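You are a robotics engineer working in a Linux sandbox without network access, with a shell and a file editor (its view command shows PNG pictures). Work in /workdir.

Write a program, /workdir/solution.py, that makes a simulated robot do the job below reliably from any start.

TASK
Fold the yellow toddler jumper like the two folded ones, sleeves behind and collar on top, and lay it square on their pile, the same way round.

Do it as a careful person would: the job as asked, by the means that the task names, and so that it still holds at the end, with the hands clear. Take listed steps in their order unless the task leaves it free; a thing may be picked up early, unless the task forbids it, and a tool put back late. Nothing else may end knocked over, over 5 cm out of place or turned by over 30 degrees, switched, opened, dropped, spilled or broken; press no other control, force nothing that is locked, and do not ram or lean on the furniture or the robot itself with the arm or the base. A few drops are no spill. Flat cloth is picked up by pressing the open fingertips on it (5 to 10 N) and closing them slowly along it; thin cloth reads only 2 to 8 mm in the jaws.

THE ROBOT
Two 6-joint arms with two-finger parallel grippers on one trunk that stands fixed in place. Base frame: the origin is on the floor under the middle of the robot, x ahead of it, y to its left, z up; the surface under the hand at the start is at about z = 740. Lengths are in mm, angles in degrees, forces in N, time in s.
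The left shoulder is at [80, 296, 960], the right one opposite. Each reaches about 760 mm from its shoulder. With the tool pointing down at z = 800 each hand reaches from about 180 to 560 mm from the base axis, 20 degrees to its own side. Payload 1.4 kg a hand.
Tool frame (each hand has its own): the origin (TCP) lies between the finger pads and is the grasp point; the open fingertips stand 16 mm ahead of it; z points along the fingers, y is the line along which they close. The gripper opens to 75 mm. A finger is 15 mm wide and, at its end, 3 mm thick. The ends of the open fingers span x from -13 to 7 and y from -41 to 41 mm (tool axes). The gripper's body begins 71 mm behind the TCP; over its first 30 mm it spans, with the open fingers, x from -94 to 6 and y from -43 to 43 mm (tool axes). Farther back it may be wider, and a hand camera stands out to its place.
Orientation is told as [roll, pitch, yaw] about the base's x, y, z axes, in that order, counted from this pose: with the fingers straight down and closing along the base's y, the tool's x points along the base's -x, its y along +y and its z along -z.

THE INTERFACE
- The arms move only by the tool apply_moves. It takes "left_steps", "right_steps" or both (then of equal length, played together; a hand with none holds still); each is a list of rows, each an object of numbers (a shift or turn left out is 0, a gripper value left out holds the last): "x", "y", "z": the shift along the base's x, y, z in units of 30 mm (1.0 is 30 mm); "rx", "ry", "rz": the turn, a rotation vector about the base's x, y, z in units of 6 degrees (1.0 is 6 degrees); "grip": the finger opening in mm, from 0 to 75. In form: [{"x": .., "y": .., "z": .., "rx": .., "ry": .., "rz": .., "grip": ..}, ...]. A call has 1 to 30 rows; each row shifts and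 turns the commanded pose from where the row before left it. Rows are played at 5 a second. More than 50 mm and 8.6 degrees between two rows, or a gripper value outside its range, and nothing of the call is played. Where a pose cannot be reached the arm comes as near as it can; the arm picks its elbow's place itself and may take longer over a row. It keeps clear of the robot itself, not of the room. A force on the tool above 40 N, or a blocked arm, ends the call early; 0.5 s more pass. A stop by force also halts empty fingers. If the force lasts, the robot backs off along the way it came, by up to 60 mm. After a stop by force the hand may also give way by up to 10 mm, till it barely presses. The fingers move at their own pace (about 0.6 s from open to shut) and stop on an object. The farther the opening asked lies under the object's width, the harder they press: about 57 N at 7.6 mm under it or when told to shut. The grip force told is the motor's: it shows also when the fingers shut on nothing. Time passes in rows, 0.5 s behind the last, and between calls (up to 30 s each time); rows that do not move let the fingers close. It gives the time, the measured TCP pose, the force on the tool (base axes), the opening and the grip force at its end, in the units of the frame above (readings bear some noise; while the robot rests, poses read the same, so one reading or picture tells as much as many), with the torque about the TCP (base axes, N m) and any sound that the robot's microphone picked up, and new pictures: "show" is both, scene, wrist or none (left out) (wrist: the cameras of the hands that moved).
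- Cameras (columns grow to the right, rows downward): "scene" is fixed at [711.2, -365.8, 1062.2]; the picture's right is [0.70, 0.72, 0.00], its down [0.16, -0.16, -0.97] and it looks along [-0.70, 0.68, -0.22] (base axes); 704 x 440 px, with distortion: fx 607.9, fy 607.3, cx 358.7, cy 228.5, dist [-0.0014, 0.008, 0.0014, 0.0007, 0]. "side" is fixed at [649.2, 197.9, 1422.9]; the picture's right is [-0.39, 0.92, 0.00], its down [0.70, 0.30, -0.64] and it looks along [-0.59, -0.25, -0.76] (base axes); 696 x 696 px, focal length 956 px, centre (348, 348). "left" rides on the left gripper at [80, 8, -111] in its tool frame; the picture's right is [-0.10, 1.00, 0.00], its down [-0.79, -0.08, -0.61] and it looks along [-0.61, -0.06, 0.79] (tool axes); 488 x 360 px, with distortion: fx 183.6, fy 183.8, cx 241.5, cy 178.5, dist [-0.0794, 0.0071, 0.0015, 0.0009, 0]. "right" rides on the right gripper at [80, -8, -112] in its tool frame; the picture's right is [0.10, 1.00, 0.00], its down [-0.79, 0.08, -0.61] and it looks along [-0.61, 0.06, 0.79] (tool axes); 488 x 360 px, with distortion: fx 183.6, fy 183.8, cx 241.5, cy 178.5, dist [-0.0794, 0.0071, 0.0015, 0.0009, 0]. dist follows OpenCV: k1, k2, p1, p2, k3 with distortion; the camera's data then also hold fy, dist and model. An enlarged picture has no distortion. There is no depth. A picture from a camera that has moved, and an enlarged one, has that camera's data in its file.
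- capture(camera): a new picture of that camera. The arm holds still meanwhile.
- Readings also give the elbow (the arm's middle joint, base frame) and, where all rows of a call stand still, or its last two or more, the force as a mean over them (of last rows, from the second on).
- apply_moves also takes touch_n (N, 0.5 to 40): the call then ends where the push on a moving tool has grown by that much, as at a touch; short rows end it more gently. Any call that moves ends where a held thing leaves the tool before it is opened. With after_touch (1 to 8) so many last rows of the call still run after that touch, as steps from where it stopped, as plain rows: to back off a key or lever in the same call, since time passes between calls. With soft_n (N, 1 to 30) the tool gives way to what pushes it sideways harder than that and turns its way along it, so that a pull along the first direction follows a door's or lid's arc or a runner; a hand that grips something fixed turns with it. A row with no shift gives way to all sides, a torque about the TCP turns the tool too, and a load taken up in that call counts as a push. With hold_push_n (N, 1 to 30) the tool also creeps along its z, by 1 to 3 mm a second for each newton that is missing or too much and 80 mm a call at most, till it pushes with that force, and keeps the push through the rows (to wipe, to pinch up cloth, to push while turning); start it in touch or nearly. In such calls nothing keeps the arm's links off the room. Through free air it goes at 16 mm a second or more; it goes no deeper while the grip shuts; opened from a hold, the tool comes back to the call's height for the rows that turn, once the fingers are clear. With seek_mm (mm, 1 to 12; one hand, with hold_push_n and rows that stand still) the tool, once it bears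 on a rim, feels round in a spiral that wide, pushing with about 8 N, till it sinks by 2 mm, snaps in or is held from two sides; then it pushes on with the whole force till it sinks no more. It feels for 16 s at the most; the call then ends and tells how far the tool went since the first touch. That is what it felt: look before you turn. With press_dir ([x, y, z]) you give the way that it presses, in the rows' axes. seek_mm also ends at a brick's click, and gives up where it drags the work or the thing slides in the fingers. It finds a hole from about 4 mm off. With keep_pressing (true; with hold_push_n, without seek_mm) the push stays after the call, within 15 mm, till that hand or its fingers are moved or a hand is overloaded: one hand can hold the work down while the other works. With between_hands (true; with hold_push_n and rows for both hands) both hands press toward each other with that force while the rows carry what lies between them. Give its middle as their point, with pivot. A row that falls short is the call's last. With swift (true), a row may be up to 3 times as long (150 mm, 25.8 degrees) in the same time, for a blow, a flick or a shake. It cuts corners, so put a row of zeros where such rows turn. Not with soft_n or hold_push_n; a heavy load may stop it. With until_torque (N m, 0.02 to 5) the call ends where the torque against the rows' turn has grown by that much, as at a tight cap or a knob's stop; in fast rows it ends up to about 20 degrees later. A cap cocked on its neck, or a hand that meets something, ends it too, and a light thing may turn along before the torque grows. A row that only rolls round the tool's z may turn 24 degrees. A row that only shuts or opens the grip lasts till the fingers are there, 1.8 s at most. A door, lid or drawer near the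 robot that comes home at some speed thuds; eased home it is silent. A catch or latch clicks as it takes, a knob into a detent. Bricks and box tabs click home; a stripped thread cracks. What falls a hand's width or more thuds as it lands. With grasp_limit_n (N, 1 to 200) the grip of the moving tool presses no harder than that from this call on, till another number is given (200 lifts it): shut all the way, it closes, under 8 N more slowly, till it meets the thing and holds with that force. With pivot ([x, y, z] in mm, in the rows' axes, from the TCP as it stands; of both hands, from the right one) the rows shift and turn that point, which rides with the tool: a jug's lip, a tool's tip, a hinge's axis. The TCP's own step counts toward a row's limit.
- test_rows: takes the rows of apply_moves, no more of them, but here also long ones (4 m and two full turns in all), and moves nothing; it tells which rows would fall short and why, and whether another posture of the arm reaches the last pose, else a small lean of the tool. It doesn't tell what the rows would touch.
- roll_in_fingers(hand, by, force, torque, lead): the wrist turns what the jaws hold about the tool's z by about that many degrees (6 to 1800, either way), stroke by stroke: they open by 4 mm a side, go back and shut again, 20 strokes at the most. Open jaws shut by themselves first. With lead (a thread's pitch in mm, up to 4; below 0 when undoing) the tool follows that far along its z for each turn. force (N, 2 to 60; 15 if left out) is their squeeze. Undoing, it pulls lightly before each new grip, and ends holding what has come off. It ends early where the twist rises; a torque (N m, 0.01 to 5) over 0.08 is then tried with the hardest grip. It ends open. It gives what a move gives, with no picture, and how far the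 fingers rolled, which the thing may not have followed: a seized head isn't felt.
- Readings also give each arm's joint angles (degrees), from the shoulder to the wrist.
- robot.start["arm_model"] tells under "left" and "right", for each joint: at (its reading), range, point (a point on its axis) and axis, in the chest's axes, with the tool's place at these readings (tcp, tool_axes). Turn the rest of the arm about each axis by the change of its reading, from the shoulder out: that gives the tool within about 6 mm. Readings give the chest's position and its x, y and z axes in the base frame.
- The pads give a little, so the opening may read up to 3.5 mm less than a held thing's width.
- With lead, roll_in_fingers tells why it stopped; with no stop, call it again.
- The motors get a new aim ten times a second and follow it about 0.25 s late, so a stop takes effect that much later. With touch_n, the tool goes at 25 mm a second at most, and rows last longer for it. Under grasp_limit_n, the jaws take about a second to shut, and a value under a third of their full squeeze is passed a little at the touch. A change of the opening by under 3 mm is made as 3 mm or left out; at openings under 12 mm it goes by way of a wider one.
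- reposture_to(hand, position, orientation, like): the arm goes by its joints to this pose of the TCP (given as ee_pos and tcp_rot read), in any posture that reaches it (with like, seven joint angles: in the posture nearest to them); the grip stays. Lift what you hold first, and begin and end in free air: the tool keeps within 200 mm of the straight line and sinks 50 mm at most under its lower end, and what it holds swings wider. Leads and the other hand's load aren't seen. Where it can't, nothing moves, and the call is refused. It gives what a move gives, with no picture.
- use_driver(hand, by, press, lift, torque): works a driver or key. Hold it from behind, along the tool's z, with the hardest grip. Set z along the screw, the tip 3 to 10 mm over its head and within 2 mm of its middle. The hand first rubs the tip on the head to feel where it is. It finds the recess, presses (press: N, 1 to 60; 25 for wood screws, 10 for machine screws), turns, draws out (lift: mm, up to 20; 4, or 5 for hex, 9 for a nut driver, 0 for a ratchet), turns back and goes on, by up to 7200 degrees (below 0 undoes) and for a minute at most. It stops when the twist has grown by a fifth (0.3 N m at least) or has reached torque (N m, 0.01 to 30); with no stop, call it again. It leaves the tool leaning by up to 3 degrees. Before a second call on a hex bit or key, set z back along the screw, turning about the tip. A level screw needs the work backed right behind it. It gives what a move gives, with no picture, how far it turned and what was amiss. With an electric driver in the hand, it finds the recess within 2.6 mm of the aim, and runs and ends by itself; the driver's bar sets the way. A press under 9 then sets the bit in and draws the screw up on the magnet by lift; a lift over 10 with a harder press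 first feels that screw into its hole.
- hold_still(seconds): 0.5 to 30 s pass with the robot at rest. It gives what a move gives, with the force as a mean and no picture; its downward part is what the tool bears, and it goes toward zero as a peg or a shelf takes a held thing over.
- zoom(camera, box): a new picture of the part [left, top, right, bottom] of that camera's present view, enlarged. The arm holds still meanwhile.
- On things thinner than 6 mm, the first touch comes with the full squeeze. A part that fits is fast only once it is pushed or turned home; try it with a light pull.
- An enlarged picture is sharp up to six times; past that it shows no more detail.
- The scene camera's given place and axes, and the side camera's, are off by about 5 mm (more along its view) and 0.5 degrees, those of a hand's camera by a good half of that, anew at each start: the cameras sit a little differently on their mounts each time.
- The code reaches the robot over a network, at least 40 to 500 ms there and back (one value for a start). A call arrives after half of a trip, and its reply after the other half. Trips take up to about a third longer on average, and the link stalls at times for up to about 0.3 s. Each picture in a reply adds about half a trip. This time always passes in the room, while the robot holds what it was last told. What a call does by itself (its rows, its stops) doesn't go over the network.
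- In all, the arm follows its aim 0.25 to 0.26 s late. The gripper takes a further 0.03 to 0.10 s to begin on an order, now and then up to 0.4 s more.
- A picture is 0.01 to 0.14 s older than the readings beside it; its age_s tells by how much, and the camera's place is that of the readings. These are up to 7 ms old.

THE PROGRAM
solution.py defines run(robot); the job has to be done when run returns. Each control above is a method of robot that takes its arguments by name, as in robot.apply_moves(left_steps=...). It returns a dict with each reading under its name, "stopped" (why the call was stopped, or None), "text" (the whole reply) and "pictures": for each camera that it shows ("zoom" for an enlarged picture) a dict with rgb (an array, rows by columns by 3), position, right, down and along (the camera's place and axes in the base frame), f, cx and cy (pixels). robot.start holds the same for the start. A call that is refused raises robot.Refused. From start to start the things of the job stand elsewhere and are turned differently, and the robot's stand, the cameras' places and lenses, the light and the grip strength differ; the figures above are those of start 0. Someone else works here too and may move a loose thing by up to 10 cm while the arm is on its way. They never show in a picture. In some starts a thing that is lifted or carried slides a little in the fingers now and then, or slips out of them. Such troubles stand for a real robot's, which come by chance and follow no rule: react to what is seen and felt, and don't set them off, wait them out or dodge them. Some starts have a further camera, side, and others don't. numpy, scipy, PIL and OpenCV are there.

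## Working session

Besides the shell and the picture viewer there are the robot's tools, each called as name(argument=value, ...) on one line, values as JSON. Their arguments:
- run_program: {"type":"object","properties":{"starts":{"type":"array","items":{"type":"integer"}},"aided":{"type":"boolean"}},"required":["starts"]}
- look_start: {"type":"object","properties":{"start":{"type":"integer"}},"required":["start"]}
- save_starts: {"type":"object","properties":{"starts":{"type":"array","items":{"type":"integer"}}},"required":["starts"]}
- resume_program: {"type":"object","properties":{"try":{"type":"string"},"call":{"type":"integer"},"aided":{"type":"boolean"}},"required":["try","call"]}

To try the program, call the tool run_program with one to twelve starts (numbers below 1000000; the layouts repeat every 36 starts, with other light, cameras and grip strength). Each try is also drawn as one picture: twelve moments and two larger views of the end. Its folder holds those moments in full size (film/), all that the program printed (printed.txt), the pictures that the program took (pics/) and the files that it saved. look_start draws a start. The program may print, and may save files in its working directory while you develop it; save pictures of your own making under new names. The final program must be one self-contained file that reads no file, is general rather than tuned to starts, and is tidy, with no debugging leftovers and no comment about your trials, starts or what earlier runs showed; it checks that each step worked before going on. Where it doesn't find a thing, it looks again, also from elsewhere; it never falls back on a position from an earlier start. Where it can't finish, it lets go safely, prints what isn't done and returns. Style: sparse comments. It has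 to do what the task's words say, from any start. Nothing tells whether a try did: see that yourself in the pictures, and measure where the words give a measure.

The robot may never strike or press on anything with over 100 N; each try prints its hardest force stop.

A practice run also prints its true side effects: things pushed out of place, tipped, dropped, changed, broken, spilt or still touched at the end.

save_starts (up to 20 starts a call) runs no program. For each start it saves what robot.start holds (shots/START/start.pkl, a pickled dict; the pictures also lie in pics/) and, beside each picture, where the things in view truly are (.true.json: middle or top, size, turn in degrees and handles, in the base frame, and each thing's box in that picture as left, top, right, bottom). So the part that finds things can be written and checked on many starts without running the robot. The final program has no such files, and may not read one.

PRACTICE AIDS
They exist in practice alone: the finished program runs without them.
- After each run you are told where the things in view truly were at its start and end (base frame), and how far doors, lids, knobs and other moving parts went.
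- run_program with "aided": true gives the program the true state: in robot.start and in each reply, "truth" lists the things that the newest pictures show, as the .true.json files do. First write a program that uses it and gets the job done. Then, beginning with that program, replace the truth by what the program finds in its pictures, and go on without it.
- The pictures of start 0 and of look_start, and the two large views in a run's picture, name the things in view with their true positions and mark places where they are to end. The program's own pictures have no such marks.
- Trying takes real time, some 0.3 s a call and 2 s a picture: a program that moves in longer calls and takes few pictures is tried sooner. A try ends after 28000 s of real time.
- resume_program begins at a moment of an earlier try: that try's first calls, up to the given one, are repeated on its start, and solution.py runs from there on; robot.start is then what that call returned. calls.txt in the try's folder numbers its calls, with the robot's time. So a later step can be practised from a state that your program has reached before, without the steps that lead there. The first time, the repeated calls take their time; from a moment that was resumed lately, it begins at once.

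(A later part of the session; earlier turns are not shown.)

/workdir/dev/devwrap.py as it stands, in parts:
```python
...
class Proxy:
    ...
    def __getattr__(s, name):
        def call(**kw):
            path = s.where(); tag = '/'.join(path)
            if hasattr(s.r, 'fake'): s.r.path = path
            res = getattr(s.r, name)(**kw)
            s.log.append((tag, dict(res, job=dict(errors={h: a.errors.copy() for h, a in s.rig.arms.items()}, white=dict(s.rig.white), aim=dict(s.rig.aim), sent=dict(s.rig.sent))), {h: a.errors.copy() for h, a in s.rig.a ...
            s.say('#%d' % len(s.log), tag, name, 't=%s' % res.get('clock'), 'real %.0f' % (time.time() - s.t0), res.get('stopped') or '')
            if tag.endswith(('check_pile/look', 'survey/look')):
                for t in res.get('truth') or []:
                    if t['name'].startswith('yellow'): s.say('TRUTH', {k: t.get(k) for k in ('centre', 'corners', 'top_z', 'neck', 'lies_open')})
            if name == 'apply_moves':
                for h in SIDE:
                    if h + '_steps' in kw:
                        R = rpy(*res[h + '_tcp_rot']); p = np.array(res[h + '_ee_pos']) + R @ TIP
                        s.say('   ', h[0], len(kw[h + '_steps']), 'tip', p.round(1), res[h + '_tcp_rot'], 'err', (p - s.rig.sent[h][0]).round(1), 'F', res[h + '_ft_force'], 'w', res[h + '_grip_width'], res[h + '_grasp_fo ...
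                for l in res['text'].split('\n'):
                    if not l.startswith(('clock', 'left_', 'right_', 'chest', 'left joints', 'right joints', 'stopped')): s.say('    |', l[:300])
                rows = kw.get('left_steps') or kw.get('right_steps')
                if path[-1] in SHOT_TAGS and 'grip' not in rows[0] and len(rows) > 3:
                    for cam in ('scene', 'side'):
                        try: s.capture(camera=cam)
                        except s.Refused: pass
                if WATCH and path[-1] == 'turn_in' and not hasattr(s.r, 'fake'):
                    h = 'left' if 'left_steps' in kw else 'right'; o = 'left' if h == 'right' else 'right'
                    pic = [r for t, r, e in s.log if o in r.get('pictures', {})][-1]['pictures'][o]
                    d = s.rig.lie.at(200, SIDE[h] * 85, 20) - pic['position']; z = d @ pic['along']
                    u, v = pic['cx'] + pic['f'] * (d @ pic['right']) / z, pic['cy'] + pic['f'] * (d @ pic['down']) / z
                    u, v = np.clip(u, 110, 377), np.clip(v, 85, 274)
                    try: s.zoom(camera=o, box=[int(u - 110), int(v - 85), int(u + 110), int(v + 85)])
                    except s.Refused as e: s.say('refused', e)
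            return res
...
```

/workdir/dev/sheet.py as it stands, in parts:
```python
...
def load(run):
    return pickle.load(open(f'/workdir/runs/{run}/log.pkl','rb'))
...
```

run_program(starts=[12,13,14,15,16,17,18,19,20,21,22,23], aided=true)

```text
start 12: the program ran to its end; ended at 181 s after 87 calls; force stops 0; side effects: none; picture: runs/025_start12/film.png
truly, at the start (base frame, mm): yellow toddler jumper middle [463.0, 50.0, 742.0], its own corners (two of the hem, then the upper outer ends) [[362.0, 403.0, 746.0], [362.0, -303.0, 746.0], [605.0, -115.0, 741.0], [605.0, 214.0, 741.0]], the middle of its top edge [646.0, 50.0, 742.0], 100% lying open
truly, at the end (base frame, mm): yellow toddler jumper middle [536.0, -53.0, 754.0], its own corners (two of the hem, then the upper outer ends) [[505.0, -26.0, 748.0], [556.0, -88.0, 750.0], [535.0, -144.0, 764.0], [665.0, -13.0, 741.0]], the middle of its top edge [528.0, -57.0, 746.0], 27% lying open; folded toddler jumper middle [402.0, -454.0, 778.0], turned -89.0 degrees; folded toddler jumper middle [396.0, -447.0, 753.0], turned -91.0 degrees; green muslin middle [458.0, -751.0, 758.0], its own corners [[446.0, -754.0, 741.0], [420.0, -832.0, 741.0], [526.0, -805.0, 741.0], [557.0, -673.0, 741.0]], 29% lying open
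turn_over was cut short: stopped in row 28 (right hand): the arm was blocked; the commanded pose is now the measured one
sides_in was cut short: the jumper has moved
lay_on_pile was cut short: out of reach

start 13: the program ran to its end; ended at 272 s after 144 calls; force stops 0; side effects: none; picture: runs/025_start13/film.png
truly, at the start (base frame, mm): yellow toddler jumper middle [413.0, -50.0, 742.0], its own corners (two of the hem, then the upper outer ends) [[312.0, 303.0, 746.0], [312.0, -403.0, 746.0], [555.0, -215.0, 741.0], [555.0, 114.0, 741.0]], the middle of its top edge [596.0, -50.0, 742.0], 100% lying open; folded toddler jumper middle [352.0, -554.0, 778.0], turned -89.0 degrees; folded toddler jumper middle [346.0, -547.0, 753.0], turned -91.0 degrees
truly, at the end (base frame, mm): yellow toddler jumper middle [392.0, -495.0, 791.0], its own corners (two of the hem, then the upper outer ends) [[372.0, -471.0, 803.0], [461.0, -425.0, 742.0], [495.0, -566.0, 741.0], [453.0, -457.0, 773.0]], the middle of its top edge [479.0, -496.0, 766.0], 25% lying open; folded toddler jumper middle [352.0, -554.0, 778.0], turned -89.0 degrees; folded toddler jumper middle [346.0, -547.0, 753.0], turned -91.0 degrees; green muslin middle [408.0, -851.0, 758.0], its own corners [[396.0, -854.0, 741.0], [370.0, -932.0, 741.0], [476.0, -905.0, 741.0], [507.0, -773.0, 741.0]], 29% lying open
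fold_in_half was cut short: the fingers closed on nothing

start 14: the program ran to its end; ended at 240 s after 105 calls; force stops 0; side effects: none; picture: runs/025_start14/film.png
truly, at the start (base frame, mm): yellow toddler jumper middle [363.0, -50.0, 742.0], its own corners (two of the hem, then the upper outer ends) [[262.0, 303.0, 746.0], [262.0, -403.0, 746.0], [505.0, -214.0, 741.0], [505.0, 114.0, 741.0]], the middle of its top edge [546.0, -50.0, 742.0], 100% lying open; folded toddler jumper middle [302.0, -554.0, 778.0], turned -89.0 degrees; folded toddler jumper middle [296.0, -547.0, 753.0], turned -91.0 degrees
truly, at the end (base frame, mm): yellow toddler jumper middle [488.0, 28.0, 754.0], its own corners (two of the hem, then the upper outer ends) [[527.0, 98.0, 747.0], [457.0, -12.0, 747.0], [557.0, 22.0, 747.0], [535.0, 121.0, 746.0]], the middle of its top edge [594.0, 58.0, 742.0], 29% lying open; folded toddler jumper middle [302.0, -554.0, 778.0], turned -89.0 degrees; folded toddler jumper middle [296.0, -547.0, 753.0], turned -91.0 degrees; green muslin middle [358.0, -851.0, 758.0], its own corners [[346.0, -854.0, 741.0], [320.0, -932.0, 741.0], [426.0, -905.0, 741.0], [457.0, -773.0, 741.0]], 29% lying open
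fold_in_half was cut short: the jumper has moved
fold_in_half was cut short: the jumper has moved
lay_on_pile was cut short: the jumper has moved

start 15: the program ran to its end; ended at 201 s after 96 calls; force stops 0; side effects: none; picture: runs/025_start15/film.png
truly, at the start (base frame, mm): yellow toddler jumper middle [463.0, -100.0, 742.0], its own corners (two of the hem, then the upper outer ends) [[362.0, 253.0, 746.0], [362.0, -453.0, 746.0], [605.0, -265.0, 741.0], [605.0, 64.0, 741.0]], the middle of its top edge [646.0, -100.0, 742.0], 100% lying open; folded toddler jumper middle [402.0, -604.0, 778.0], turned -89.0 degrees; folded toddler jumper middle [396.0, -597.0, 753.0], turned -91.0 degrees
truly, at the end (base frame, mm): yellow toddler jumper middle [417.0, -554.0, 797.0], its own corners (two of the hem, then the upper outer ends) [[439.0, -517.0, 803.0], [457.0, -387.0, 746.0], [513.0, -638.0, 771.0], [432.0, -506.0, 804.0]], the middle of its top edge [497.0, -569.0, 794.0], 27% lying open; folded toddler jumper middle [402.0, -604.0, 778.0], turned -89.0 degrees; folded toddler jumper middle [396.0, -597.0, 753.0], turned -91.0 degrees; green muslin middle [458.0, -901.0, 758.0], its own corners [[446.0, -904.0, 741.0], [420.0, -982.0, 741.0], [526.0, -955.0, 741.0], [557.0, -823.0, 741.0]], 29% lying open

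start 16: the program ran to its end; ended at 217 s after 113 calls; force stops 0; side effects: none; picture: runs/025_start16/film.png
truly, at the start (base frame, mm): yellow toddler jumper middle [413.0, 50.0, 742.0], its own corners (two of the hem, then the upper outer ends) [[312.0, 403.0, 746.0], [312.0, -303.0, 746.0], [555.0, -115.0, 741.0], [555.0, 214.0, 741.0]], the middle of its top edge [596.0, 50.0, 742.0], 100% lying open; folded toddler jumper middle [352.0, -454.0, 778.0], turned -89.0 degrees; folded toddler jumper middle [346.0, -447.0, 753.0], turned -91.0 degrees
truly, at the end (base frame, mm): yellow toddler jumper middle [378.0, -389.0, 792.0], its own corners (two of the hem, then the upper outer ends) [[350.0, -366.0, 796.0], [499.0, -223.0, 745.0], [485.0, -460.0, 758.0], [407.0, -357.0, 791.0]], the middle of its top edge [464.0, -412.0, 808.0], 27% lying open; folded toddler jumper middle [352.0, -454.0, 778.0], turned -89.0 degrees; folded toddler jumper middle [346.0, -447.0, 753.0], turned -91.0 degrees; green muslin middle [408.0, -751.0, 758.0], its own corners [[396.0, -754.0, 741.0], [370.0, -832.0, 741.0], [476.0, -805.0, 741.0], [507.0, -673.0, 741.0]], 29% lying open

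start 17: the program ran to its end; ended at 206 s after 99 calls; force stops 0; side effects: none; picture: runs/025_start17/film.png
truly, at the start (base frame, mm): yellow toddler jumper middle [413.0, 0.0, 742.0], its own corners (two of the hem, then the upper outer ends) [[312.0, 353.0, 746.0], [312.0, -353.0, 746.0], [555.0, -165.0, 741.0], [555.0, 164.0, 741.0]], the middle of its top edge [596.0, 0.0, 742.0], 100% lying open; folded toddler jumper middle [352.0, -504.0, 778.0], turned -89.0 degrees; folded toddler jumper middle [346.0, -497.0, 753.0], turned -91.0 degrees
truly, at the end (base frame, mm): yellow toddler jumper middle [509.0, 11.0, 756.0], its own corners (two of the hem, then the upper outer ends) [[489.0, 24.0, 748.0], [519.0, -34.0, 744.0], [603.0, 4.0, 744.0], [549.0, 89.0, 744.0]], the middle of its top edge [622.0, 35.0, 742.0], 25% lying open; folded toddler jumper middle [352.0, -504.0, 778.0], turned -89.0 degrees; folded toddler jumper middle [346.0, -497.0, 753.0], turned -91.0 degrees; green muslin middle [408.0, -801.0, 758.0], its own corners [[396.0, -804.0, 741.0], [370.0, -882.0, 741.0], [476.0, -855.0, 741.0], [507.0, -723.0, 741.0]], 29% lying open
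lay_on_pile was cut short: the jumper has moved

start 18: the program ran to its end; ended at 97 s after 44 calls; force stops 0; side effects: none; picture: runs/025_start18/film.png
truly, at the start (base frame, mm): yellow toddler jumper middle [363.0, -100.0, 742.0], its own corners (two of the hem, then the upper outer ends) [[262.0, 253.0, 746.0], [262.0, -453.0, 746.0], [505.0, -264.0, 741.0], [505.0, 64.0, 741.0]], the middle of its top edge [546.0, -100.0, 742.0], 100% lying open; folded toddler jumper middle [302.0, -604.0, 778.0], turned -89.0 degrees; folded toddler jumper middle [296.0, -597.0, 753.0], turned -91.0 degrees
truly, at the end (base frame, mm): yellow toddler jumper middle [423.0, -27.0, 746.0], its own corners (two of the hem, then the upper outer ends) [[521.0, 87.0, 750.0], [601.0, -118.0, 747.0], [321.0, -184.0, 750.0], [264.0, 20.0, 750.0]], the middle of its top edge [235.0, -49.0, 742.0], 65% lying open; folded toddler jumper middle [302.0, -604.0, 778.0], turned -89.0 degrees; folded toddler jumper middle [296.0, -597.0, 753.0], turned -91.0 degrees
FAILED 44 Failed('a place is out of reach') ['attempt', 'sides_in', 'turn_in', 'move', 'leaned']

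start 19: the program ran to its end; ended at 189 s after 97 calls; force stops 0; side effects: none; picture: runs/025_start19/film.png
truly, at the start (base frame, mm): yellow toddler jumper middle [463.0, -50.0, 742.0], its own corners (two of the hem, then the upper outer ends) [[362.0, 303.0, 746.0], [362.0, -403.0, 746.0], [605.0, -215.0, 741.0], [605.0, 114.0, 741.0]], the middle of its top edge [646.0, -50.0, 742.0], 100% lying open; folded toddler jumper middle [402.0, -554.0, 778.0], turned -89.0 degrees; folded toddler jumper middle [396.0, -547.0, 753.0], turned -91.0 degrees
truly, at the end (base frame, mm): yellow toddler jumper middle [514.0, 8.0, 753.0], its own corners (two of the hem, then the upper outer ends) [[518.0, 80.0, 745.0], [553.0, -71.0, 753.0], [627.0, -16.0, 746.0], [603.0, 65.0, 745.0]], the middle of its top edge [638.0, 27.0, 742.0], 29% lying open; folded toddler jumper middle [402.0, -554.0, 778.0], turned -89.0 degrees; folded toddler jumper middle [396.0, -547.0, 753.0], turned -91.0 degrees; green muslin middle [458.0, -851.0, 758.0], its own corners [[446.0, -854.0, 741.0], [420.0, -932.0, 741.0], [526.0, -905.0, 741.0], [557.0, -773.0, 741.0]], 29% lying open
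lay_on_pile was cut short: the jumper has moved

start 20: the program ran to its end; ended at 195 s after 106 calls; force stops 0; side effects: none; picture: runs/025_start20/film.png
truly, at the start (base frame, mm): yellow toddler jumper middle [363.0, 50.0, 742.0], its own corners (two of the hem, then the upper outer ends) [[262.0, 403.0, 746.0], [262.0, -303.0, 746.0], [505.0, -114.0, 741.0], [505.0, 214.0, 741.0]], the middle of its top edge [546.0, 50.0, 742.0], 100% lying open; folded toddler jumper middle [302.0, -454.0, 778.0], turned -89.0 degrees; folded toddler jumper middle [296.0, -447.0, 753.0], turned -91.0 degrees
truly, at the end (base frame, mm): yellow toddler jumper middle [284.0, -441.0, 805.0], its own corners (two of the hem, then the upper outer ends) [[352.0, -358.0, 799.0], [343.0, -497.0, 802.0], [351.0, -516.0, 812.0], [330.0, -366.0, 802.0]], the middle of its top edge [387.0, -449.0, 793.0], 25% lying open; folded toddler jumper middle [302.0, -454.0, 778.0], turned -89.0 degrees; folded toddler jumper middle [296.0, -447.0, 753.0], turned -91.0 degrees; green muslin middle [358.0, -751.0, 758.0], its own corners [[346.0, -754.0, 741.0], [320.0, -832.0, 741.0], [426.0, -805.0, 741.0], [457.0, -673.0, 741.0]], 29% lying open
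lay_on_pile was cut short: out of reach

start 21: the program ran to its end; ended at 237 s after 121 calls; force stops 0; side effects: none; picture: runs/025_start21/film.png
truly, at the start (base frame, mm): yellow toddler jumper middle [463.0, 50.0, 742.0], its own corners (two of the hem, then the upper outer ends) [[362.0, 403.0, 746.0], [362.0, -303.0, 746.0], [605.0, -114.0, 741.0], [605.0, 214.0, 741.0]], the middle of its top edge [646.0, 50.0, 742.0], 100% lying open; folded toddler jumper middle [402.0, -454.0, 778.0], turned -89.0 degrees; folded toddler jumper middle [396.0, -446.0, 753.0], turned -91.0 degrees
truly, at the end (base frame, mm): yellow toddler jumper middle [417.0, -402.0, 795.0], its own corners (two of the hem, then the upper outer ends) [[412.0, -375.0, 800.0], [483.0, -349.0, 753.0], [501.0, -439.0, 756.0], [457.0, -364.0, 794.0]], the middle of its top edge [505.0, -420.0, 802.0], 26% lying open; folded toddler jumper middle [399.0, -454.0, 778.0], turned -88.0 degrees; folded toddler jumper middle [393.0, -447.0, 753.0], turned -91.0 degrees; green muslin middle [458.0, -751.0, 758.0], its own corners [[446.0, -753.0, 741.0], [420.0, -832.0, 741.0], [526.0, -805.0, 741.0], [557.0, -673.0, 741.0]], 29% lying open

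start 22: the program ran to its end; ended at 199 s after 105 calls; force stops 0; side effects: none; picture: runs/025_start22/film.png
truly, at the start (base frame, mm): yellow toddler jumper middle [413.0, -50.0, 742.0], its own corners (two of the hem, then the upper outer ends) [[312.0, 303.0, 746.0], [312.0, -403.0, 746.0], [555.0, -215.0, 741.0], [555.0, 114.0, 741.0]], the middle of its top edge [596.0, -50.0, 742.0], 100% lying open; folded toddler jumper middle [352.0, -554.0, 778.0], turned -89.0 degrees; folded toddler jumper middle [346.0, -547.0, 753.0], turned -91.0 degrees
truly, at the end (base frame, mm): yellow toddler jumper middle [515.0, 14.0, 755.0], its own corners (two of the hem, then the upper outer ends) [[526.0, 64.0, 745.0], [501.0, -89.0, 756.0], [610.0, -15.0, 741.0], [599.0, 93.0, 745.0]], the middle of its top edge [627.0, 44.0, 742.0], 25% lying open; folded toddler jumper middle [352.0, -554.0, 778.0], turned -89.0 degrees; folded toddler jumper middle [346.0, -547.0, 753.0], turned -91.0 degrees; green muslin middle [408.0, -851.0, 758.0], its own corners [[396.0, -854.0, 741.0], [370.0, -932.0, 741.0], [476.0, -905.0, 741.0], [507.0, -773.0, 741.0]], 29% lying open
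lay_on_pile was cut short: the jumper has moved

start 23: the program ran to its end; ended at 173 s after 96 calls; force stops 0; side effects: none; picture: runs/025_start23/film.png
truly, at the start (base frame, mm): yellow toddler jumper middle [363.0, -50.0, 742.0], its own corners (two of the hem, then the upper outer ends) [[262.0, 303.0, 746.0], [262.0, -403.0, 746.0], [505.0, -214.0, 741.0], [505.0, 114.0, 741.0]], the middle of its top edge [546.0, -50.0, 742.0], 100% lying open; folded toddler jumper middle [302.0, -554.0, 778.0], turned -89.0 degrees; folded toddler jumper middle [296.0, -547.0, 753.0], turned -91.0 degrees
truly, at the end (base frame, mm): yellow toddler jumper middle [297.0, -527.0, 806.0], its own corners (two of the hem, then the upper outer ends) [[346.0, -467.0, 799.0], [357.0, -551.0, 801.0], [393.0, -536.0, 793.0], [337.0, -467.0, 803.0]], the middle of its top edge [394.0, -497.0, 798.0], 23% lying open; folded toddler jumper middle [302.0, -554.0, 778.0], turned -89.0 degrees; folded toddler jumper middle [296.0, -547.0, 753.0], turned -91.0 degrees; green muslin middle [358.0, -851.0, 758.0], its own corners [[346.0, -854.0, 741.0], [320.0, -932.0, 741.0], [426.0, -905.0, 741.0], [457.0, -773.0, 741.0]], 29% lying open
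```

```bash
cd /workdir/dev; for s in 12 13 14 17 20; do echo "== $s"; grep "NOTE\|    |" ../runs/025_start$s/log.txt | grep -v "variant\|NOTE jumper" | sed 's/NOTE //' | cut -c1-170 | tr '\n' ';' | sed 's/  */ /g'; echo; done; python3 tv.py 025 12,13,14,15,16,17,18,19,20,21,22,23 survey:2 260 1.6 6
```

```text
== 12
moved? 92 [1.3 2. 4.1];pinch 0 [3.8, 3.0];body [634.4 62.8 181.4 357. ] miss 1.5 4.2;moved? 21 [21.5 23. 33.8];pinch 0 [2.5, 4.2]; | stops so far: 1;STOP stopped in row 28 (right hand): the arm was blocked; the commanded pose is now the measured one; | stops so far: 1; | stops so far: 1; | stops so far: 1; | stops so far: 1; | stops so far: 1; | stops so far: 1;body [314.9 -27.5 4.3 265.1] miss 4.3 15.0;widths [[190, 189, 168, 157, 134, 0, 0], [168, 182, 164, 143, 46, 0, 0]];turn in left [178. 163. 173. 11.]; | stops so far: 1;moved? 86 [41.1 62.2 69.2];STOP the jumper has moved; | stops so far: 1; | stops so far: 1; | stops so far: 1; | stops so far: 1; | stops so far: 1;widths [[188, 187, 166, 157, 132, 0, 0], [160, 184, 160, 139, 0, 0, 0]];turn in left [178. 163. 173. 11.]; | stops so far: 1;moved? 74 [ 1.6 20.9 25. ]; | stops so far: 1; | stops so far: 1; | stops so far: 1; | stops so far: 1;pinch 0 [2.4]; | stops so far: 1; | stops so far: 1; | stops so far: 1; | stops so far: 1; | stops so far: 1; | stops so far: 1;turn in right [ 90. 186. 90. -3.]; | stops so far: 1;moved? 65 [12.2 13.5 17.2]; | stops so far: 1; | stops so far: 1; | stops so far: 1; | stops so far: 1;pinch 0 [2.8]; | stops so far: 1; | stops so far: 1; | stops so far: 1; | stops so far: 1; | stops so far: 1; | stops so far: 1; | stops so far: 1; | stops so far: 1; | stops so far: 1;widths [[156, 142, 94, 88, 80, 0, 0], [78, 90, 105, 109, 39, 0, 0]];strip middle [438. -4.] yaw -16.2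 size 256 x 216 out 17 first 34 hem 260; | stops so far: 1; | stops so far: 1;moved? 66 [ 3.3 12.4 24.3]; | stops so far: 1; | stops so far: 1; | stops so far: 1; | stops so far: 1;pinch 0 [4.6, 4.6]; | stops so far: 1; | stops so far: 1; | stops so far: 1; | stops so far: 1; | stops so far: 1; | stops so far: 1; | stops so far: 1; | stops so far: 1; | stops so far: 1;pile middle [ 417. -431.] yaw 2.4 size 169 x 167 out 4;packet middle [510. -37.] yaw -35.8 size 121 x 257 out 31; | stops so far: 1; | stops so far: 1;moved? 8 [12.6 12.9 13.1]; | right hand out of reach, approached as far as the arm can: row 1 (row 1: joint 6 at its end (1 is at the shoulder); short by 1.0 mm and 4.0 degrees); | stops so far: 1;STOP out of reach; | stops so far: 1; | stops so far: 1; | stops so far: 1; | stops so far: 1;on pile middle [500. -79.] yaw -23.6 size 122 x 224 out 31 off [ 83. 352.];
== 13
moved? 96 [1.6 2.5 3.1];pinch 0 [3.6, 3.6];body [587.3 -45.6 180.6 361.1] miss 1.1 2.8;moved? 25 [1.7 2.7 3.3];pinch 0 [2.2, 2.0];body [246.9 -32.8 10.9 360.9] miss 1.1 2.2;widths [[160, 173, 198, 195, 173, 153, 122], [154, 170, 183, 189, 172, 153, 140]];turn in left [178. 203. 173. -8.];moved? 32 [ 3.2 7.7 10.1];pinch 0 [3.0];turn in right [178. 188. 173. -4.];moved? 70 [1.2 3.3 9.3];pinch 0 [3.5];widths [[99, 92, 95, 96, 100, 104, 104], [89, 89, 85, 84, 91, 92, 93]];turn in left [ 60. 107. 60. 76.];moved? 36 [1.7 2.5 9.8];pinch 0 [3.2];widths [[87, 89, 93, 96, 101, 102, 103], [89, 89, 87, 85, 93, 94, 93]];strip middle [421. 4.] yaw 11.2 size 358 x 187 out 8 first 20 hem 357;moved? 16 [1.3 4.1 6.5];pinch 0 [0.0, 4.1];pinch 1 [0.0, 4.1];pinch 2 [0.0, 4.1];STOP the fingers closed on nothing;strip middle [394. -8.] yaw 8.0 size 342 x 197 out 12 first 22 hem 342;moved? 15 [2.8 3.1 7.3];pinch 0 [0.0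, 4.2];pinch 1 [0.0, 4.3];pinch 2 [3.4, 4.8];pile middle [ 353. -552.] yaw 1.4 size 170 x 170 out 3;packet middle [517. 6.] yaw 13.4 size 179 x 206 out 21;moved? 57 [ 3.3 7.1 12.5];clamp 3.9 [431. 26. 725.];on pile middle [ 375. -511.] yaw 8.6 size 190 x 145 out 49 off [22. 40.];
== 14
moved? 91 [2.7 6.3 7.2];pinch 0 [2.7, 3.8];body [537.7 -62.5 178.3 358.8] miss 1.0 6.1;moved? 20 [3.7 4. 4.8];pinch 0 [3.4, 3.0];body [241.1 -40.6 12.7 347.6] miss 1.2 3.1;widths [[158, 174, 190, 190, 168, 153, 119], [159, 182, 194, 201, 196, 180, 129]];turn in left [178. 196. 173. 1.];moved? 35 [6.1 7.7 9. ];pinch 0 [4.2];turn in right [178. 199. 173. -0.];moved? 56 [ 5.7 16.1 24.7];pinch 0 [3.8];widths [[102, 92, 88, 92, 96, 97, 98], [89, 99, 99, 138, 118, 109, 108]];turn in right [210. 140. 210. 43.];moved? 49 [ 4.8 17.1 21.8];pinch 0 [2.7];widths [[103, 94, 88, 93, 96, 99, 98], [91, 99, 102, 107, 110, 111, 110]];strip middle [412. -8.] yaw 9.9 size 346 x 196 out 16 first 15 hem 346;moved? 4 [2. 4.5 6.9];STOP the jumper has moved;strip middle [411. -8.] yaw 10.2 size 338 x 200 out 15 first 13 hem 339;moved? 4 [4.2 5.7 5.8];STOP the jumper has moved;strip middle [408. -6.] yaw 12.4 size 333 x 205 out 10 first 13 hem 334;moved? 6 [2.8 5.3 5.9];pinch 0 [2.3, 1.5];pile middle [ 276. -562.] yaw -1.8 size 170 x 170 out 3;packet middle [509. 5.] yaw 14.3 size 171 x 233 out 11;moved? 111 [ 7.4 56.9 65.8];STOP the jumper has moved;on pile middle [459. -72.] yaw 11.1 size 146 x 239 out 19 off [183. 490.];
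== 17
moved? 106 [ 2.4 4. 18.6];pinch 0 [3.6, 4.0];body [586.6 2.3 180.2 360.1] miss 1.0 2.2;moved? 28 [3.3 3.9 4.6];pinch 0 [2.3, 4.6];body [241.2 -45.8 12.2 354.8] miss 1.5 3.7;widths [[155, 175, 187, 199, 190, 175, 166], [157, 178, 199, 203, 183, 170, 129]];turn in left [178. 193. 173. 2.];moved? 41 [ 8.5 10.6 12.9];pinch 0 [3.6];turn in right [178. 204. 173. -1.];moved? 62 [ 2.1 8.6 16.5];pinch 0 [3.3];widths [[102, 92, 85, 94, 143, 95, 93], [85, 85, 85, 86, 122, 94, 95]];turn in left [250. 145. 250. 38.];moved? 60 [ 3.8 7.1 11.5];pinch 0 [4.0];turn in right [260. 123. 260. 60.];moved? 70 [ 1.4 6.9 10.1];pinch 0 [4.0];widths [[101, 91, 89, 97, 98, 96, 93], [86, 88, 89, 89, 90, 92, 92]];strip middle [415. -4.] yaw 11.2 size 351 x 186 out 7 first 18 hem 351;moved? 9 [ 2.2 3.9 14.7];pinch 0 [1.0, 4.6];pile middle [ 347. -502.] yaw 0.5 size 170 x 170 out 3;packet middle [526. 15.] yaw 13.8 size 174 x 201 out 13;moved? 78 [ 4.2 53.6 63.7];STOP the jumper has moved;on pile middle [478. -56.] yaw 12.9 size 140 x 208 out 20 off [131. 445.];
== 20
moved? 88 [1.7 3.2 4. ];pinch 0 [3.6, 3.6];body [534. 45.5 179.6 359.4] miss 1.1 5.8;moved? 22 [2.3 2.5 3. ];pinch 0 [2.4, 2.0];body [246.4 -43.5 13.2 356.9] miss 1.3 3.0;widths [[148, 165, 174, 183, 170, 149, 139], [153, 160, 186, 176, 154, 146, 130]];turn in left [178. 178. 173. 6.];moved? 24 [ 1.5 13.6 16.6];pinch 0 [4.0];turn in right [178. 185. 173. 4.];moved? 16 [1.4 1.7 8.8];pinch 0 [3.2];widths [[92, 86, 82, 83, 85, 91, 88], [104, 92, 88, 89, 92, 96, 100]];turn in right [ 60. 111. 60. 72.];moved? 54 [ 5.3 17.3 35.4];pinch 0 [2.4];widths [[89, 87, 82, 82, 84, 91, 88], [94, 88, 89, 89, 91, 94, 98]];strip middle [421. -5.] yaw 12.4 size 352 x 176 out 11 first 16 hem 352;moved? 12 [4.7 5.8 7.2];pinch 0 [2.8, 2.4];pile middle [ 293.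 -458.] yaw 0.2 size 170 x 170 out 4;packet middle [534. 20.] yaw 17.5 size 176 x 195 out 11;moved? 60 [ 4.8 19.7 61.9];clamp 8.4 [456. 37. 723.]; | right hand out of reach, approached as far as the arm can: row 1 (row 1: the arm would meet the robot's body; short by 7.0 mm and 0.0 degrees);STOP out of reach;on pile middle [ 290. -445.] yaw -2.9 size 174 x 193 out 12 off [-2. 13.];
```

View /workdir/v/a.png

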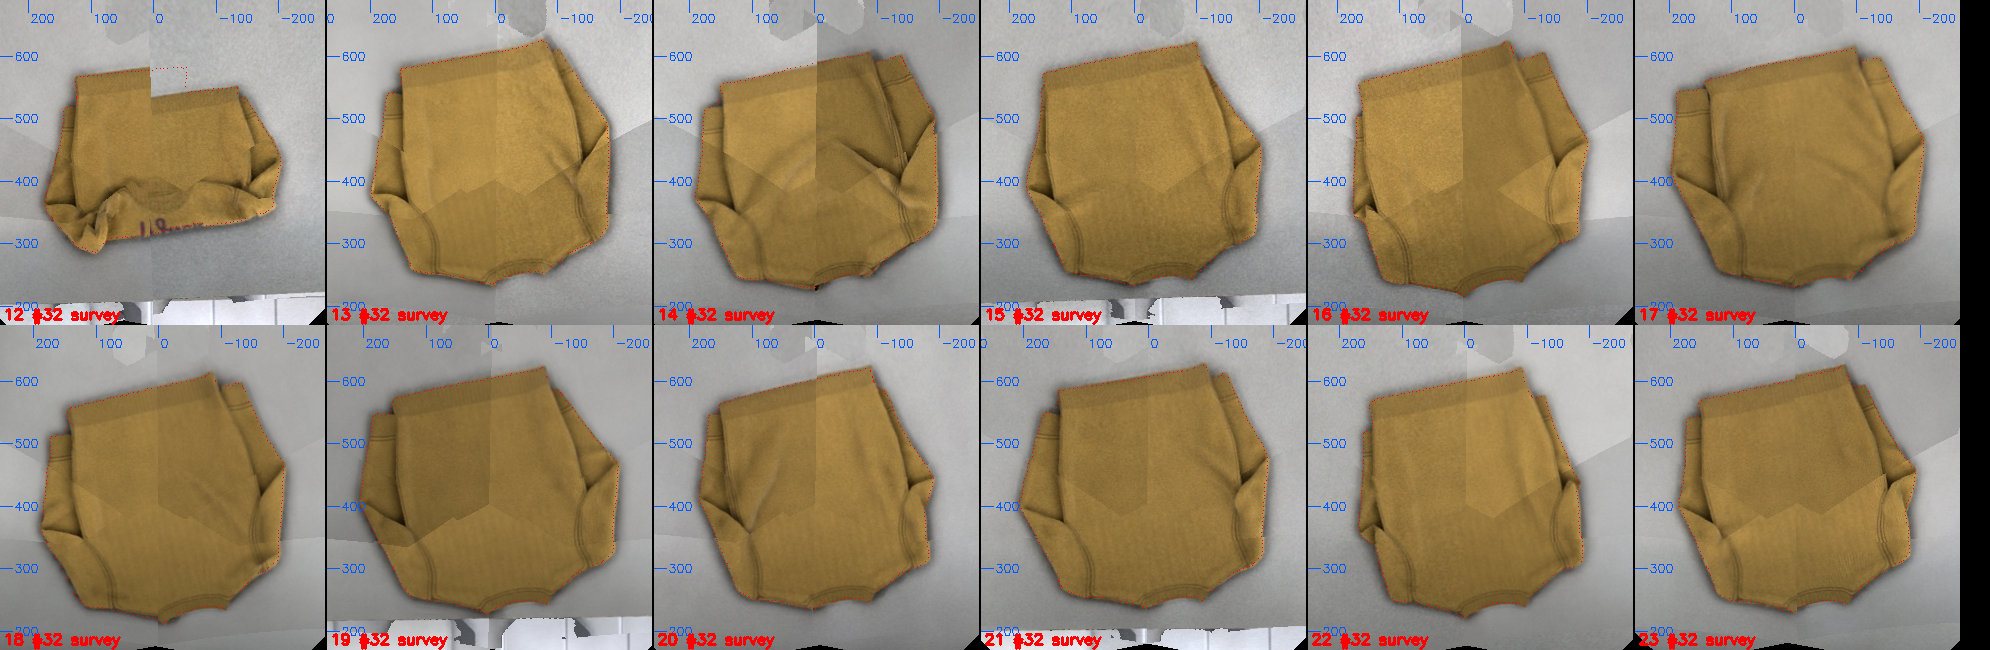

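```bash
cd /workdir/dev; sed -i "s/'right joints', 'stopped'))/'right joints', 'stopped', 'stops so far'))/" devwrap.py; grep -v "^    l\|stops so far" ../runs/025_start12/log.txt | sed -n 2,75p | cut -c1-175 | sed 's/apply_moves//; s/real [0-9]*//' | paste -sd' ' | sed 's/ #/\n#/g; s/  */ /g'
```

```text
#1 find_jumper/survey/look t=1.3 TRUTH {'centre': [463.0, 50.0, 742.0], 'corners': [[362.0, -304.0, 742.0], [548.0, -197.0, 741.0], [548.0, 297.0, 741.0], [362.0, 404.0, 742.0]], 'top_z': 750.0, 'neck': [646. r 3 tip [ 331. -124.1 947. ] [0.1, -0.1, -0.4] err [1. 0.9 2. ] F [-2.0, -0.6, -1.6] w 0.0 38.0
#2 find_jumper/survey/look t=3.0 TRUTH {'centre': [463.0, 50.0, 742.0], 'corners': [[362.0, -304.0, 742.0], [548.0, -197.0, 741.0], [548.0, 297.0, 741.0], [362.0, 404.0, 742.0]], 'top_z': 750.0, 'neck': [646. r 4 tip [ 466.5 -199.6 933.2] [0.6, -3.4, -0.4] err [-3.5 0.4 3.2] F [2.4, 0.9, 1.2] w 0.0 38.3
#3 find_jumper/survey/look t=4.7 TRUTH {'centre': [463.0, 50.0, 742.0], 'corners': [[362.0, -304.0, 742.0], [548.0, -197.0, 741.0], [548.0, 297.0, 741.0], [362.0, 404.0, 742.0]], 'top_z': 750.0, 'neck': [646. r 4 tip [ 531.1 -118. 915.7] [-0.5, -14.6, 24.9] err [ 1. -3. 5.7] F [1.6, 0.4, 1.9] w 0.0 37.9
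#4 find_jumper/look t=6.6 r 4 tip [370. -91.7 903.9] [1.3, -30.8, -0.3] err [5. 5.4 3.9] F [0.7, -0.9, 0.3] w 0.0 37.9
#5 find_jumper/look t=8.8 r 7 tip [ 279. -162.5 840.4] [-0.2, 9.7, -29.9] err [-1. -0.4 0.4] F [-0.5, 0.8, 0.7] w 0.0 38.0
#6 find_jumper/look t=12.1 r 12 tip [ 399.8 -162.4 840.4] [0.1, -29.8, 44.9] err [-0.3 -0.4 0.4] F [1.0, 0.8, -0.1] w 0.0 38.0
#7 find_jumper/look t=14.9 r 8 tip [ 399.6 -133.1 841.8] [0.2, -0.3, 89.7] err [-0.4 -1. 1.8] F [-0.8, 0.6, -0.4] w 0.0 37.7
#8 find_jumper/look t=16.9 r 6 tip [536.6 -86.4 893.8] [0.6, -39.5, 89.5] err [-3.4 0.7 3.8] F [-0.7, -0.8, 0.2] w 0.0 38.4
#9 find_jumper/look t=20.2 r 12 tip [600.4 -84.2 854.1] [0.3, -40.3, -0.1] err [ 0.4 -2.2 4.1] F [-0.1, -1.4, -1.0] w 0.0 38.1 NOTE jumper [647.2 62.7 181.1] miss 1.9 18 [array([-0.2, 0.7, -1.1, 2.8, 2.3, -0.8]), array([ 0.8, -3.2, 5.1, -7.8, -2.2, -0.1])]
#10 sleeves_in/take/unmoved/look t=27.2 r 9 tip [ 408.9 -306. 815. ] [0.1, 6.1, 25.2] err [ 1.2 3.1 -0.8] F [1.4, -0.7, 0.1] w 34.0 0.0 NOTE moved? 92 [1.3 2. 4.1]
#11 sleeves_in/take/pinch t=28.3 r 1 tip [ 405.7 -305.7 775.5] [0.2, 6.4, 25.2] err [-2.3 3.4 1. ] F [0.2, 0.1, 1.0] w 34.0 0.0
#12 sleeves_in/take/pinch t=30.2 r 6 tip [ 406.3 -306.7 743.9] [0.8, 6.4, 25.1] err [ 3.3 0.9 12.1] F [-0.9, 1.1, 7.7] w 34.0 0.3
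#13 sleeves_in/take/pinch t=32.7 r 9 tip [ 405.9 -304.9 743.8] [1.1, 6.3, 25.2] err [ 3.3 1.8 12. ] F [0.4, 0.1, 7.3] w 3.0 56.3
#14 sleeves_in/take/pinch t=34.1 r 4 tip [ 406.6 -307.1 758.8] [1.0, 6.2, 25.1] err [-1.3 2. -3.2] F [0.5, 0.0, -0.4] w 3.0 56.1 NOTE pinch 0 [3.8, 3.0]
#15 sleeves_in t=37.2 r 12 tip [ 327.7 -133.5 764.2] [6.2, 23.5, 26.7] err [ 2.3 -4. 2.8] F [-1.0, -0.8, 0.3] w 3.0 56.3
#16 sleeves_in t=38.6 r 1 tip [ 326.2 -130.7 764.6] [5.9, 23.6, 26.5] err [ 1.7 -3.1 2.2] F [0.2, -0.5, 0.2] w 34.0 0.0
#17 sleeves_in t=40.4 r 5 tip [ 387.2 -120. 842.3] [-2.4, 6.4, 25.3] err [-1.2 -0.4 -1.7] F [-0.8, 0.4, -0.3] w 34.0 0.0
#18 survey/look t=42.0 TRUTH {'centre': [441.0, 50.0, 744.0], 'corners': [[288.0, -142.0, 749.0], [599.0, -93.0, 752.0], [599.0, 189.0, 756.0], [289.0, 248.0, 748.0]], 'top_z': 766.0, 'neck': [636.0 r 4 tip [ 326. -138. 951.3] [-4.6, 4.0, -0.6] err [ 1.2 2.7 -1.3] F [-0.7, -0.4, 0.0] w 0.0 42.7
#19 survey/look t=43.7 TRUTH {'centre': [441.0, 50.0, 744.0], 'corners': [[288.0, -142.0, 749.0], [599.0, -93.0, 752.0], [599.0, 189.0, 756.0], [289.0, 248.0, 748.0]], 'top_z': 766.0, 'neck': [636.0 r 4 tip [ 456.6 -212.1 934.4] [-1.7, -1.3, -1.0] err [-0.5 3.5 3.3] F [-2.6, -0.6, -0.2] w 0.0 42.7
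#20 survey/look t=45.4 TRUTH {'centre': [441.0, 50.0, 744.0], 'corners': [[288.0, -142.0, 749.0], [599.0, -93.0, 752.0], [599.0, 189.0, 756.0], [289.0, 248.0, 748.0]], 'top_z': 766.0, 'neck': [636.0 r 4 tip [ 511.5 -136.4 902.9] [-2.1, -7.6, 23.9] err [-4.7 -1.3 -1.8] F [1.8, 1.3, 0.0] w 0.0 43.0 NOTE body [634.4 62.8 181.4 357. ] miss 1.5 4.2
#21 turn_over/take/unmoved/look t=47.9 r 7 tip [582.8 -74.9 802.2] [3.6, -32.2, 62.4] err [-1.8 3.6 5.7] F [-2.1, 0.0, -0.3] w 36.0 0.0 NOTE moved? 21 [21.5 23. 33.8]
#22 turn_over/take/pinch t=49.0 r 1 tip [582.9 -75.3 757.4] [3.8, -32.0, 62.3] err [-1.9 3.3 1.5] F [0.4, 0.4, 0.7] w 36.0 0.0
#23 turn_over/take/pinch t=50.8 r 6 tip [582. -79.6 735.4] [3.6, -31.9, 62.1] err [25.3 13.7 38.5] F [0.5, 0.2, 7.6] w 36.0 0.3
#24 turn_over/take/pinch t=53.5 r 9 tip [582.7 -76.9 735.2] [4.3, -32.5, 62.1] err [26.9 16. 38.1] F [0.0, 0.5, 7.9] w 4.4 6.9
#25 turn_over/take/pinch t=55.0 r 4 tip [583. -75.6 743. ] [4.9, -32.8, 62.2] err [-1.8 3. -5.6] F [3.3, 0.5, -0.7] w 4.2 5.8 NOTE pinch 0 [2.5, 4.2]
#26 turn_over t=58.3 r 13 tip [ 710.1 -74.8 1081.9] [-56.3, -41.2, 102.4] err [ -1.1 2.4 -19.7] F [-1.6, 0.2, -0.3] w 2.4 55.9
#27 turn_over t=60.6 r 8 tip [ 727.1 -75.3 1079.9] [-66.0, -41.3, 120.3] err [ -3.6 2. -16.3] F [-4.2, 0.6, -1.1] w 2.3 56.6
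#28 turn_over t=67.6 stopped in row 28 (right hand): the arm was blocked; the commanded pose is now the measured one r 28 tip [ 378.6 -142.3 815.9] [7.4, -30.6, 81.9] err [-11.8 3.3 -5.6] F [-0.4, -0.5, -0.7] w 2.2 56.1 NOTE STOP stopped in row 28 (right hand): the arm was blocked; the commanded pose is now the measured one
#29 set_down t=68.5 
#30 set_down t=69.6 r 2 tip [ 385.5 -141.9 817.8] [6.3, -30.5, 82.3] err [5.5 0.1 4.4] F [-1.0, -1.5, -0.8] w 36.2 0.1
#31 set_down t=70.7 r 2 tip [ 385.7 -143.6 879.3] [6.5, -30.4, 82.1] err [ 6.9 -1.3 0.5] F [-1.5, -0.1, -0.2] w 36.2 0.1
```

```bash
cd /workdir/dev; python3 - <<'E'
from sheet import *
for run in ('018_start12','025_start12'):
    st,log=load(run)
    for i,(t,r,e) in enumerate(log,1):
        if r.get('stopped'): print(run,i,t,r['text'][:900])
        
for run in ('025_start12','025_start13','025_start21'):
    st,log=load(run)
    for i in (4,5,6,28,29,32):
        r=log[i-1][1]; print(run,i,log[i-1][0],r.get('right_joint angles'),r.get('right_elbow'))
E
grep -l "blocked" ../runs/*/log.txt; grep -h "NOTE jumper" ../runs/025*/log.txt ../runs/018*/log.txt | sed 's/array//g; s/  */ /g'
```

```text
018_start12 4 find_jumper/look clock: 7.7
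left_ee_pos: [315.1, 163.7, 914.6]
left_tcp_rot: [-0.3, -30.2, 0.1]
left_ft_force: [-0.5, 0.5, 0.5]
left_wrist_torque: [0.0, -0.02, 0.01]
left_grip_width: 0.0
left_grasp_force: 42.5
left_joint angles: [32.9, -9.6, 0.0, 130.3, 33.2, 105.6, 29.2]
left_elbow: [40.2, 313.1, 1220.2]
right_ee_pos: [315.3, -84.8, 910.2]
right_tcp_rot: [1.8, -30.8, -0.4]
right_ft_force: [-0.4, -2.0, -0.5]
right_wrist_torque: [0.07, -0.03, -0.03]
right_grip_width: 0.0
right_grasp_force: 37.9
right_joint angles: [45.3, 1.4, 0.0, 121.0, 33.7, 110.1, 40.8]
right_elbow: [78.9, -280.9, 1223.8]
left joints allow a turn about the tool's z of: [160.0, -90.0]
right joints allow a turn about the tool's z of: [70.0, -170.0]
chest position: [0.1, -0.0, 959.9]
chest axes: [[1.0, 0.0, 0.0], [0.0, 1.0, 0.0], [0.0, 0.0, 1.0]]
stops so far: 1
stopped in row 5 (right hand): the arm was blocked; the commanded pose is now
025_start12 28 turn_over clock: 67.6
left_ee_pos: [340.4, 98.3, 849.3]
left_tcp_rot: [-1.5, -38.2, -63.4]
left_ft_force: [0.9, 0.1, 0.4]
left_wrist_torque: [-0.01, -0.07, -0.02]
left_grip_width: 2.4
left_grasp_force: 56.0
left_joint angles: [28.7, 6.3, 0.0, 134.7, 6.9, 68.0, -28.8]
left_elbow: [102.7, 277.0, 1222.1]
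right_ee_pos: [379.1, -153.1, 828.0]
right_tcp_rot: [7.4, -30.6, 81.9]
right_ft_force: [-0.4, -0.5, -0.7]
right_wrist_torque: [0.01, -0.03, -0.07]
right_grip_width: 2.2
right_grasp_force: 56.1
right_joint angles: [16.4, 23.9, 0.0, 112.3, 37.6, 59.1, -65.9]
right_elbow: [182.1, -264.1, 1201.0]
left joints allow a turn about the tool's z of: [90.0, -150.0]
right joints allow a turn about the tool's z of: [190.0, -50.0]
chest position: [0.1, -0.0, 959.9]
chest axes: [[1.0, 0.0, 0.0], [0.0, 1.0, 0.0], [0.0, 0.0, 1.0]]
stops so far: 1
stopped in row 28 (right hand): the arm was blocked; the commanded pose
025_start12 4 find_jumper/look [39.1, 6.8, 0.0, 114.0, 33.7, 107.9, 34.9] [99.9, -267.9, 1221.8]
025_start12 5 find_jumper/look [20.1, 15.4, 0.0, 118.8, 52.3, 82.7, 49.5] [145.1, -269.0, 1215.0]
025_start12 6 find_jumper/look [18.1, 10.8, 0.0, 125.2, 16.9, 76.9, -23.7] [125.8, -278.0, 1219.0]
025_start12 28 turn_over [16.4, 23.9, 0.0, 112.3, 37.6, 59.1, -65.9] [182.1, -264.1, 1201.0]
025_start12 29 set_down [16.4, 23.9, 0.0, 112.0, 37.6, 59.1, -65.9] [182.1, -264.1, 1201.0]
025_start12 32 survey/look [28.4, 23.9, 0.0, 78.3, 84.3, 93.0, 28.5] [172.1, -240.1, 1201.0]
025_start13 4 find_jumper/look [25.0, -3.0, 0.0, 125.0, 30.8, 102.0, 21.9] [65.1, -297.1, 1224.0]
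025_start13 5 find_jumper/look [3.5, 12.4, 0.0, 123.0, 52.8, 84.7, 32.8] [136.9, -294.9, 1218.0]
025_start13 6 find_jumper/look [2.5, 8.2, 0.0, 127.2, 21.5, 70.4, -38.5] [117.1, -297.8, 1220.8]
025_start13 28 turn_over [16.3, 21.7, 0.0, 114.9, 30.1, 58.0, -62.4] [173.0, -267.0, 1204.9]
025_start13 29 turn_over [21.9, 21.8, 0.0, 133.1, 17.6, 64.0, -71.9] [170.1, -256.0, 1204.9]
025_start13 32 survey/look [28.1, 18.0, 0.0, 88.0, 73.4, 89.0, 32.2] [149.9, -252.0, 1210.8]
025_start21 4 find_jumper/look [39.6, 7.7, 0.0, 113.7, 34.6, 108.2, 35.3] [102.9, -265.1, 1221.9]
025_start21 5 find_jumper/look [20.9, 15.8, 0.0, 117.8, 52.3, 82.6, 50.1] [145.8, -266.9, 1214.1]
025_start21 6 find_jumper/look [19.1, 11.4, 0.0, 124.7, 16.9, 77.4, -22.8] [128.0, -275.8, 1218.9]
025_start21 28 turn_over [16.1, 22.5, 0.0, 113.4, 32.2, 58.0, -63.3] [176.0, -266.1, 1204.2]
025_start21 29 turn_over [21.8, 22.9, 0.0, 131.4, 19.4, 64.2, -73.2] [173.9, -253.8, 1203.0]
025_start21 32 survey/look [28.4, 19.5, 0.0, 86.6, 74.7, 89.0, 31.2] [154.9, -248.9, 1209.0]
../runs/014_start7/log.txt
../runs/014_start9/log.txt
../runs/017_start1/log.txt
../runs/017_start3/log.txt
../runs/018_start12/log.txt
../runs/025_start12/log.txt
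NOTE jumper [647.2 62.7 181.1] miss 1.9 18 [([-0.2, 0.7, -1.1, 2.8, 2.3, -0.8]), ([ 0.8, -3.2, 5.1, -7.8, -2.2, -0.1])]
NOTE jumper [596.5 -45.6 180.9] miss 0.7 18 [([-0.6, 0.7, -1.1, 2.8, -0.3, 1.6]), ([ 1. , 0.4, -0.6, 0.6, 0.6, -3.6])]
NOTE jumper [549.8 -68.7 177.5] miss 1.2 18 [([ 1.8, 0. , -0.6, -2.3, -0.8, 0.8]), ([-2.4, 2.1, -2.5, 5. , -1.2, 0.1])]
NOTE jumper [656.4 -86.2 181.8] miss 0.8 18 [([-0.9, 0.2, -0.5, 1.5, 1. , 1.2]), ([ 1.5, 0.2, -0.9, -2. , 0.6, -2.5])]
NOTE jumper [590.4 49.8 179.6] miss 0.9 18 [([ 0.7, 0.3, -0.2, 1.9, 1.4, -0.5]), ([ 0.3, 1. , -1.4, 3.9, 0.6, 0. ])]
NOTE jumper [5.992e+02 5.000e-01 1.800e+02] miss 0.7 18 [([ 0.2, 0.3, -0.4, 0.7, 0.4, 1.7]), ([-0.3, -0. , -0.2, 0.3, -1.5, -3.4])]
NOTE jumper [ 548.1 -114.3 178.2] miss 0.9 18 [([ 2.4, -0.4, 0.5, -3.7, 1.2, 0.8]), ([-2.2, 0.7, -0.3, 1.8, -1.7, -2.9])]
NOTE jumper [662.9 -40.4 180.8] miss 0.8 18 [([-1. , -0.1, -0.2, -1.4, 0.2, 1.8]), ([ 0.1, 0.3, -1.2, -2.6, -1.9, 0.3])]
NOTE jumper [544.4 45.2 179.5] miss 0.8 18 [([ 1.6, 0.8, -0.9, 1.2, 2.1, 0.4]), ([ 0.1, 0.8, -0.9, 2.4, 1. , -2.8])]
NOTE jumper [645.3 55.4 180.6] miss 0.9 18 [([-0.3, 0.1, -0.3, 1.9, 0.7, 1.7]), ([ 1.1, -0.7, 0.5, -0.6, 0.7, -2.2])]
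NOTE jumper [598.6 -44.3 180.7] miss 0.7 18 [([-1. , 0.6, -0.5, 1.8, -1.3, -1.4]), ([ 0.6, 0.1, -0.4, 0. , -0.2, 1.3])]
NOTE jumper [547. -63.5 178.1] miss 0.9 18 [([ 2.1, 0. , -0.6, -1.5, -0.1, -2.3]), ([-2.3, 1.8, -1.6, 3.6, -2.9, -4.8])]
NOTE jumper [597.9 -43.2 180.8] miss 0.9 [([ 0.3, -0.1, -1. , 2.9, 1.6, 2.2]), ([ 1.4, 0.6, -0.9, 0.5, 0.7, -3.2])]
NOTE jumper [556.7 -62.1 178.6] miss 1.6 [([ 1.3, 0. , -0.3, -3.2, -0.7, 1.4]), ([-1.7, 3.3, -4.7, 5.3, -0.4, -0.3])]
NOTE jumper [655.1 -83.6 181.9] miss 0.9 [([-1.2, -0.1, 0. , 1.5, 0.9, 1.1]), ([ 1.8, 0. , -0.4, -2.3, 0.6, -2.5])]
NOTE jumper [590.8 50.5 179.8] miss 0.9 [([ 0.6, 0.4, -0.5, 2.3, 1.3, -0.5]), ([ 0.5, 1. , -1.6, 4.1, 0.8, -0. ])]
NOTE jumper [5.996e+02 4.000e-01 1.799e+02] miss 0.7 [([ 0.1, 0.1, -0.3, 0.7, 0.4, 1.5]), ([-0.3, 0.2, -0.2, 0.2, -1.5, -3.4])]
NOTE jumper [ 549.2 -114. 178.2] miss 0.9 [([ 2.4, -0.1, -0.2, -3.2, 1.2, 0.7]), ([-2.2, 0.5, -0.4, 2. , -1.6, -3. ])]
NOTE jumper [662.5 -43.4 180.5] miss 0.9 [([-0.7, -0.1, -0.5, -1.2, 0.3, 1.8]), ([-0.3, -0.3, 0. , -3.5, -2.2, 0.3])]
NOTE jumper [545.7 46. 179.5] miss 0.8 [([ 1.5, 0.6, -0.7, 1. , 2.2, 0.4]), ([ 0.2, 1. , -1.1, 2.2, 1.1, -2.8])]
NOTE jumper [646.1 55.5 180.5] miss 1.1 [([-0.2, 0.3, -0.6, 2. , 0.9, 1.8]), ([ 1. , -0.5, -0. , -0.3, 0.6, -2. ])]
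NOTE jumper [598.2 -43.4 180.8] miss 0.8 [([-1.1, 0.5, -0.5, 1.9, -1.5, -1.4]), ([ 0.7, 0.1, -0.3, -0.1, -0.2, 1.3])]
NOTE jumper [546.6 -60.5 178.5] miss 1.0 [([ 1.5, -0.2, 0.2, -1.9, -0.6, -2.4]), ([-1.9, 2. , -2.2, 3.9, -2.6, -4.7])]
```

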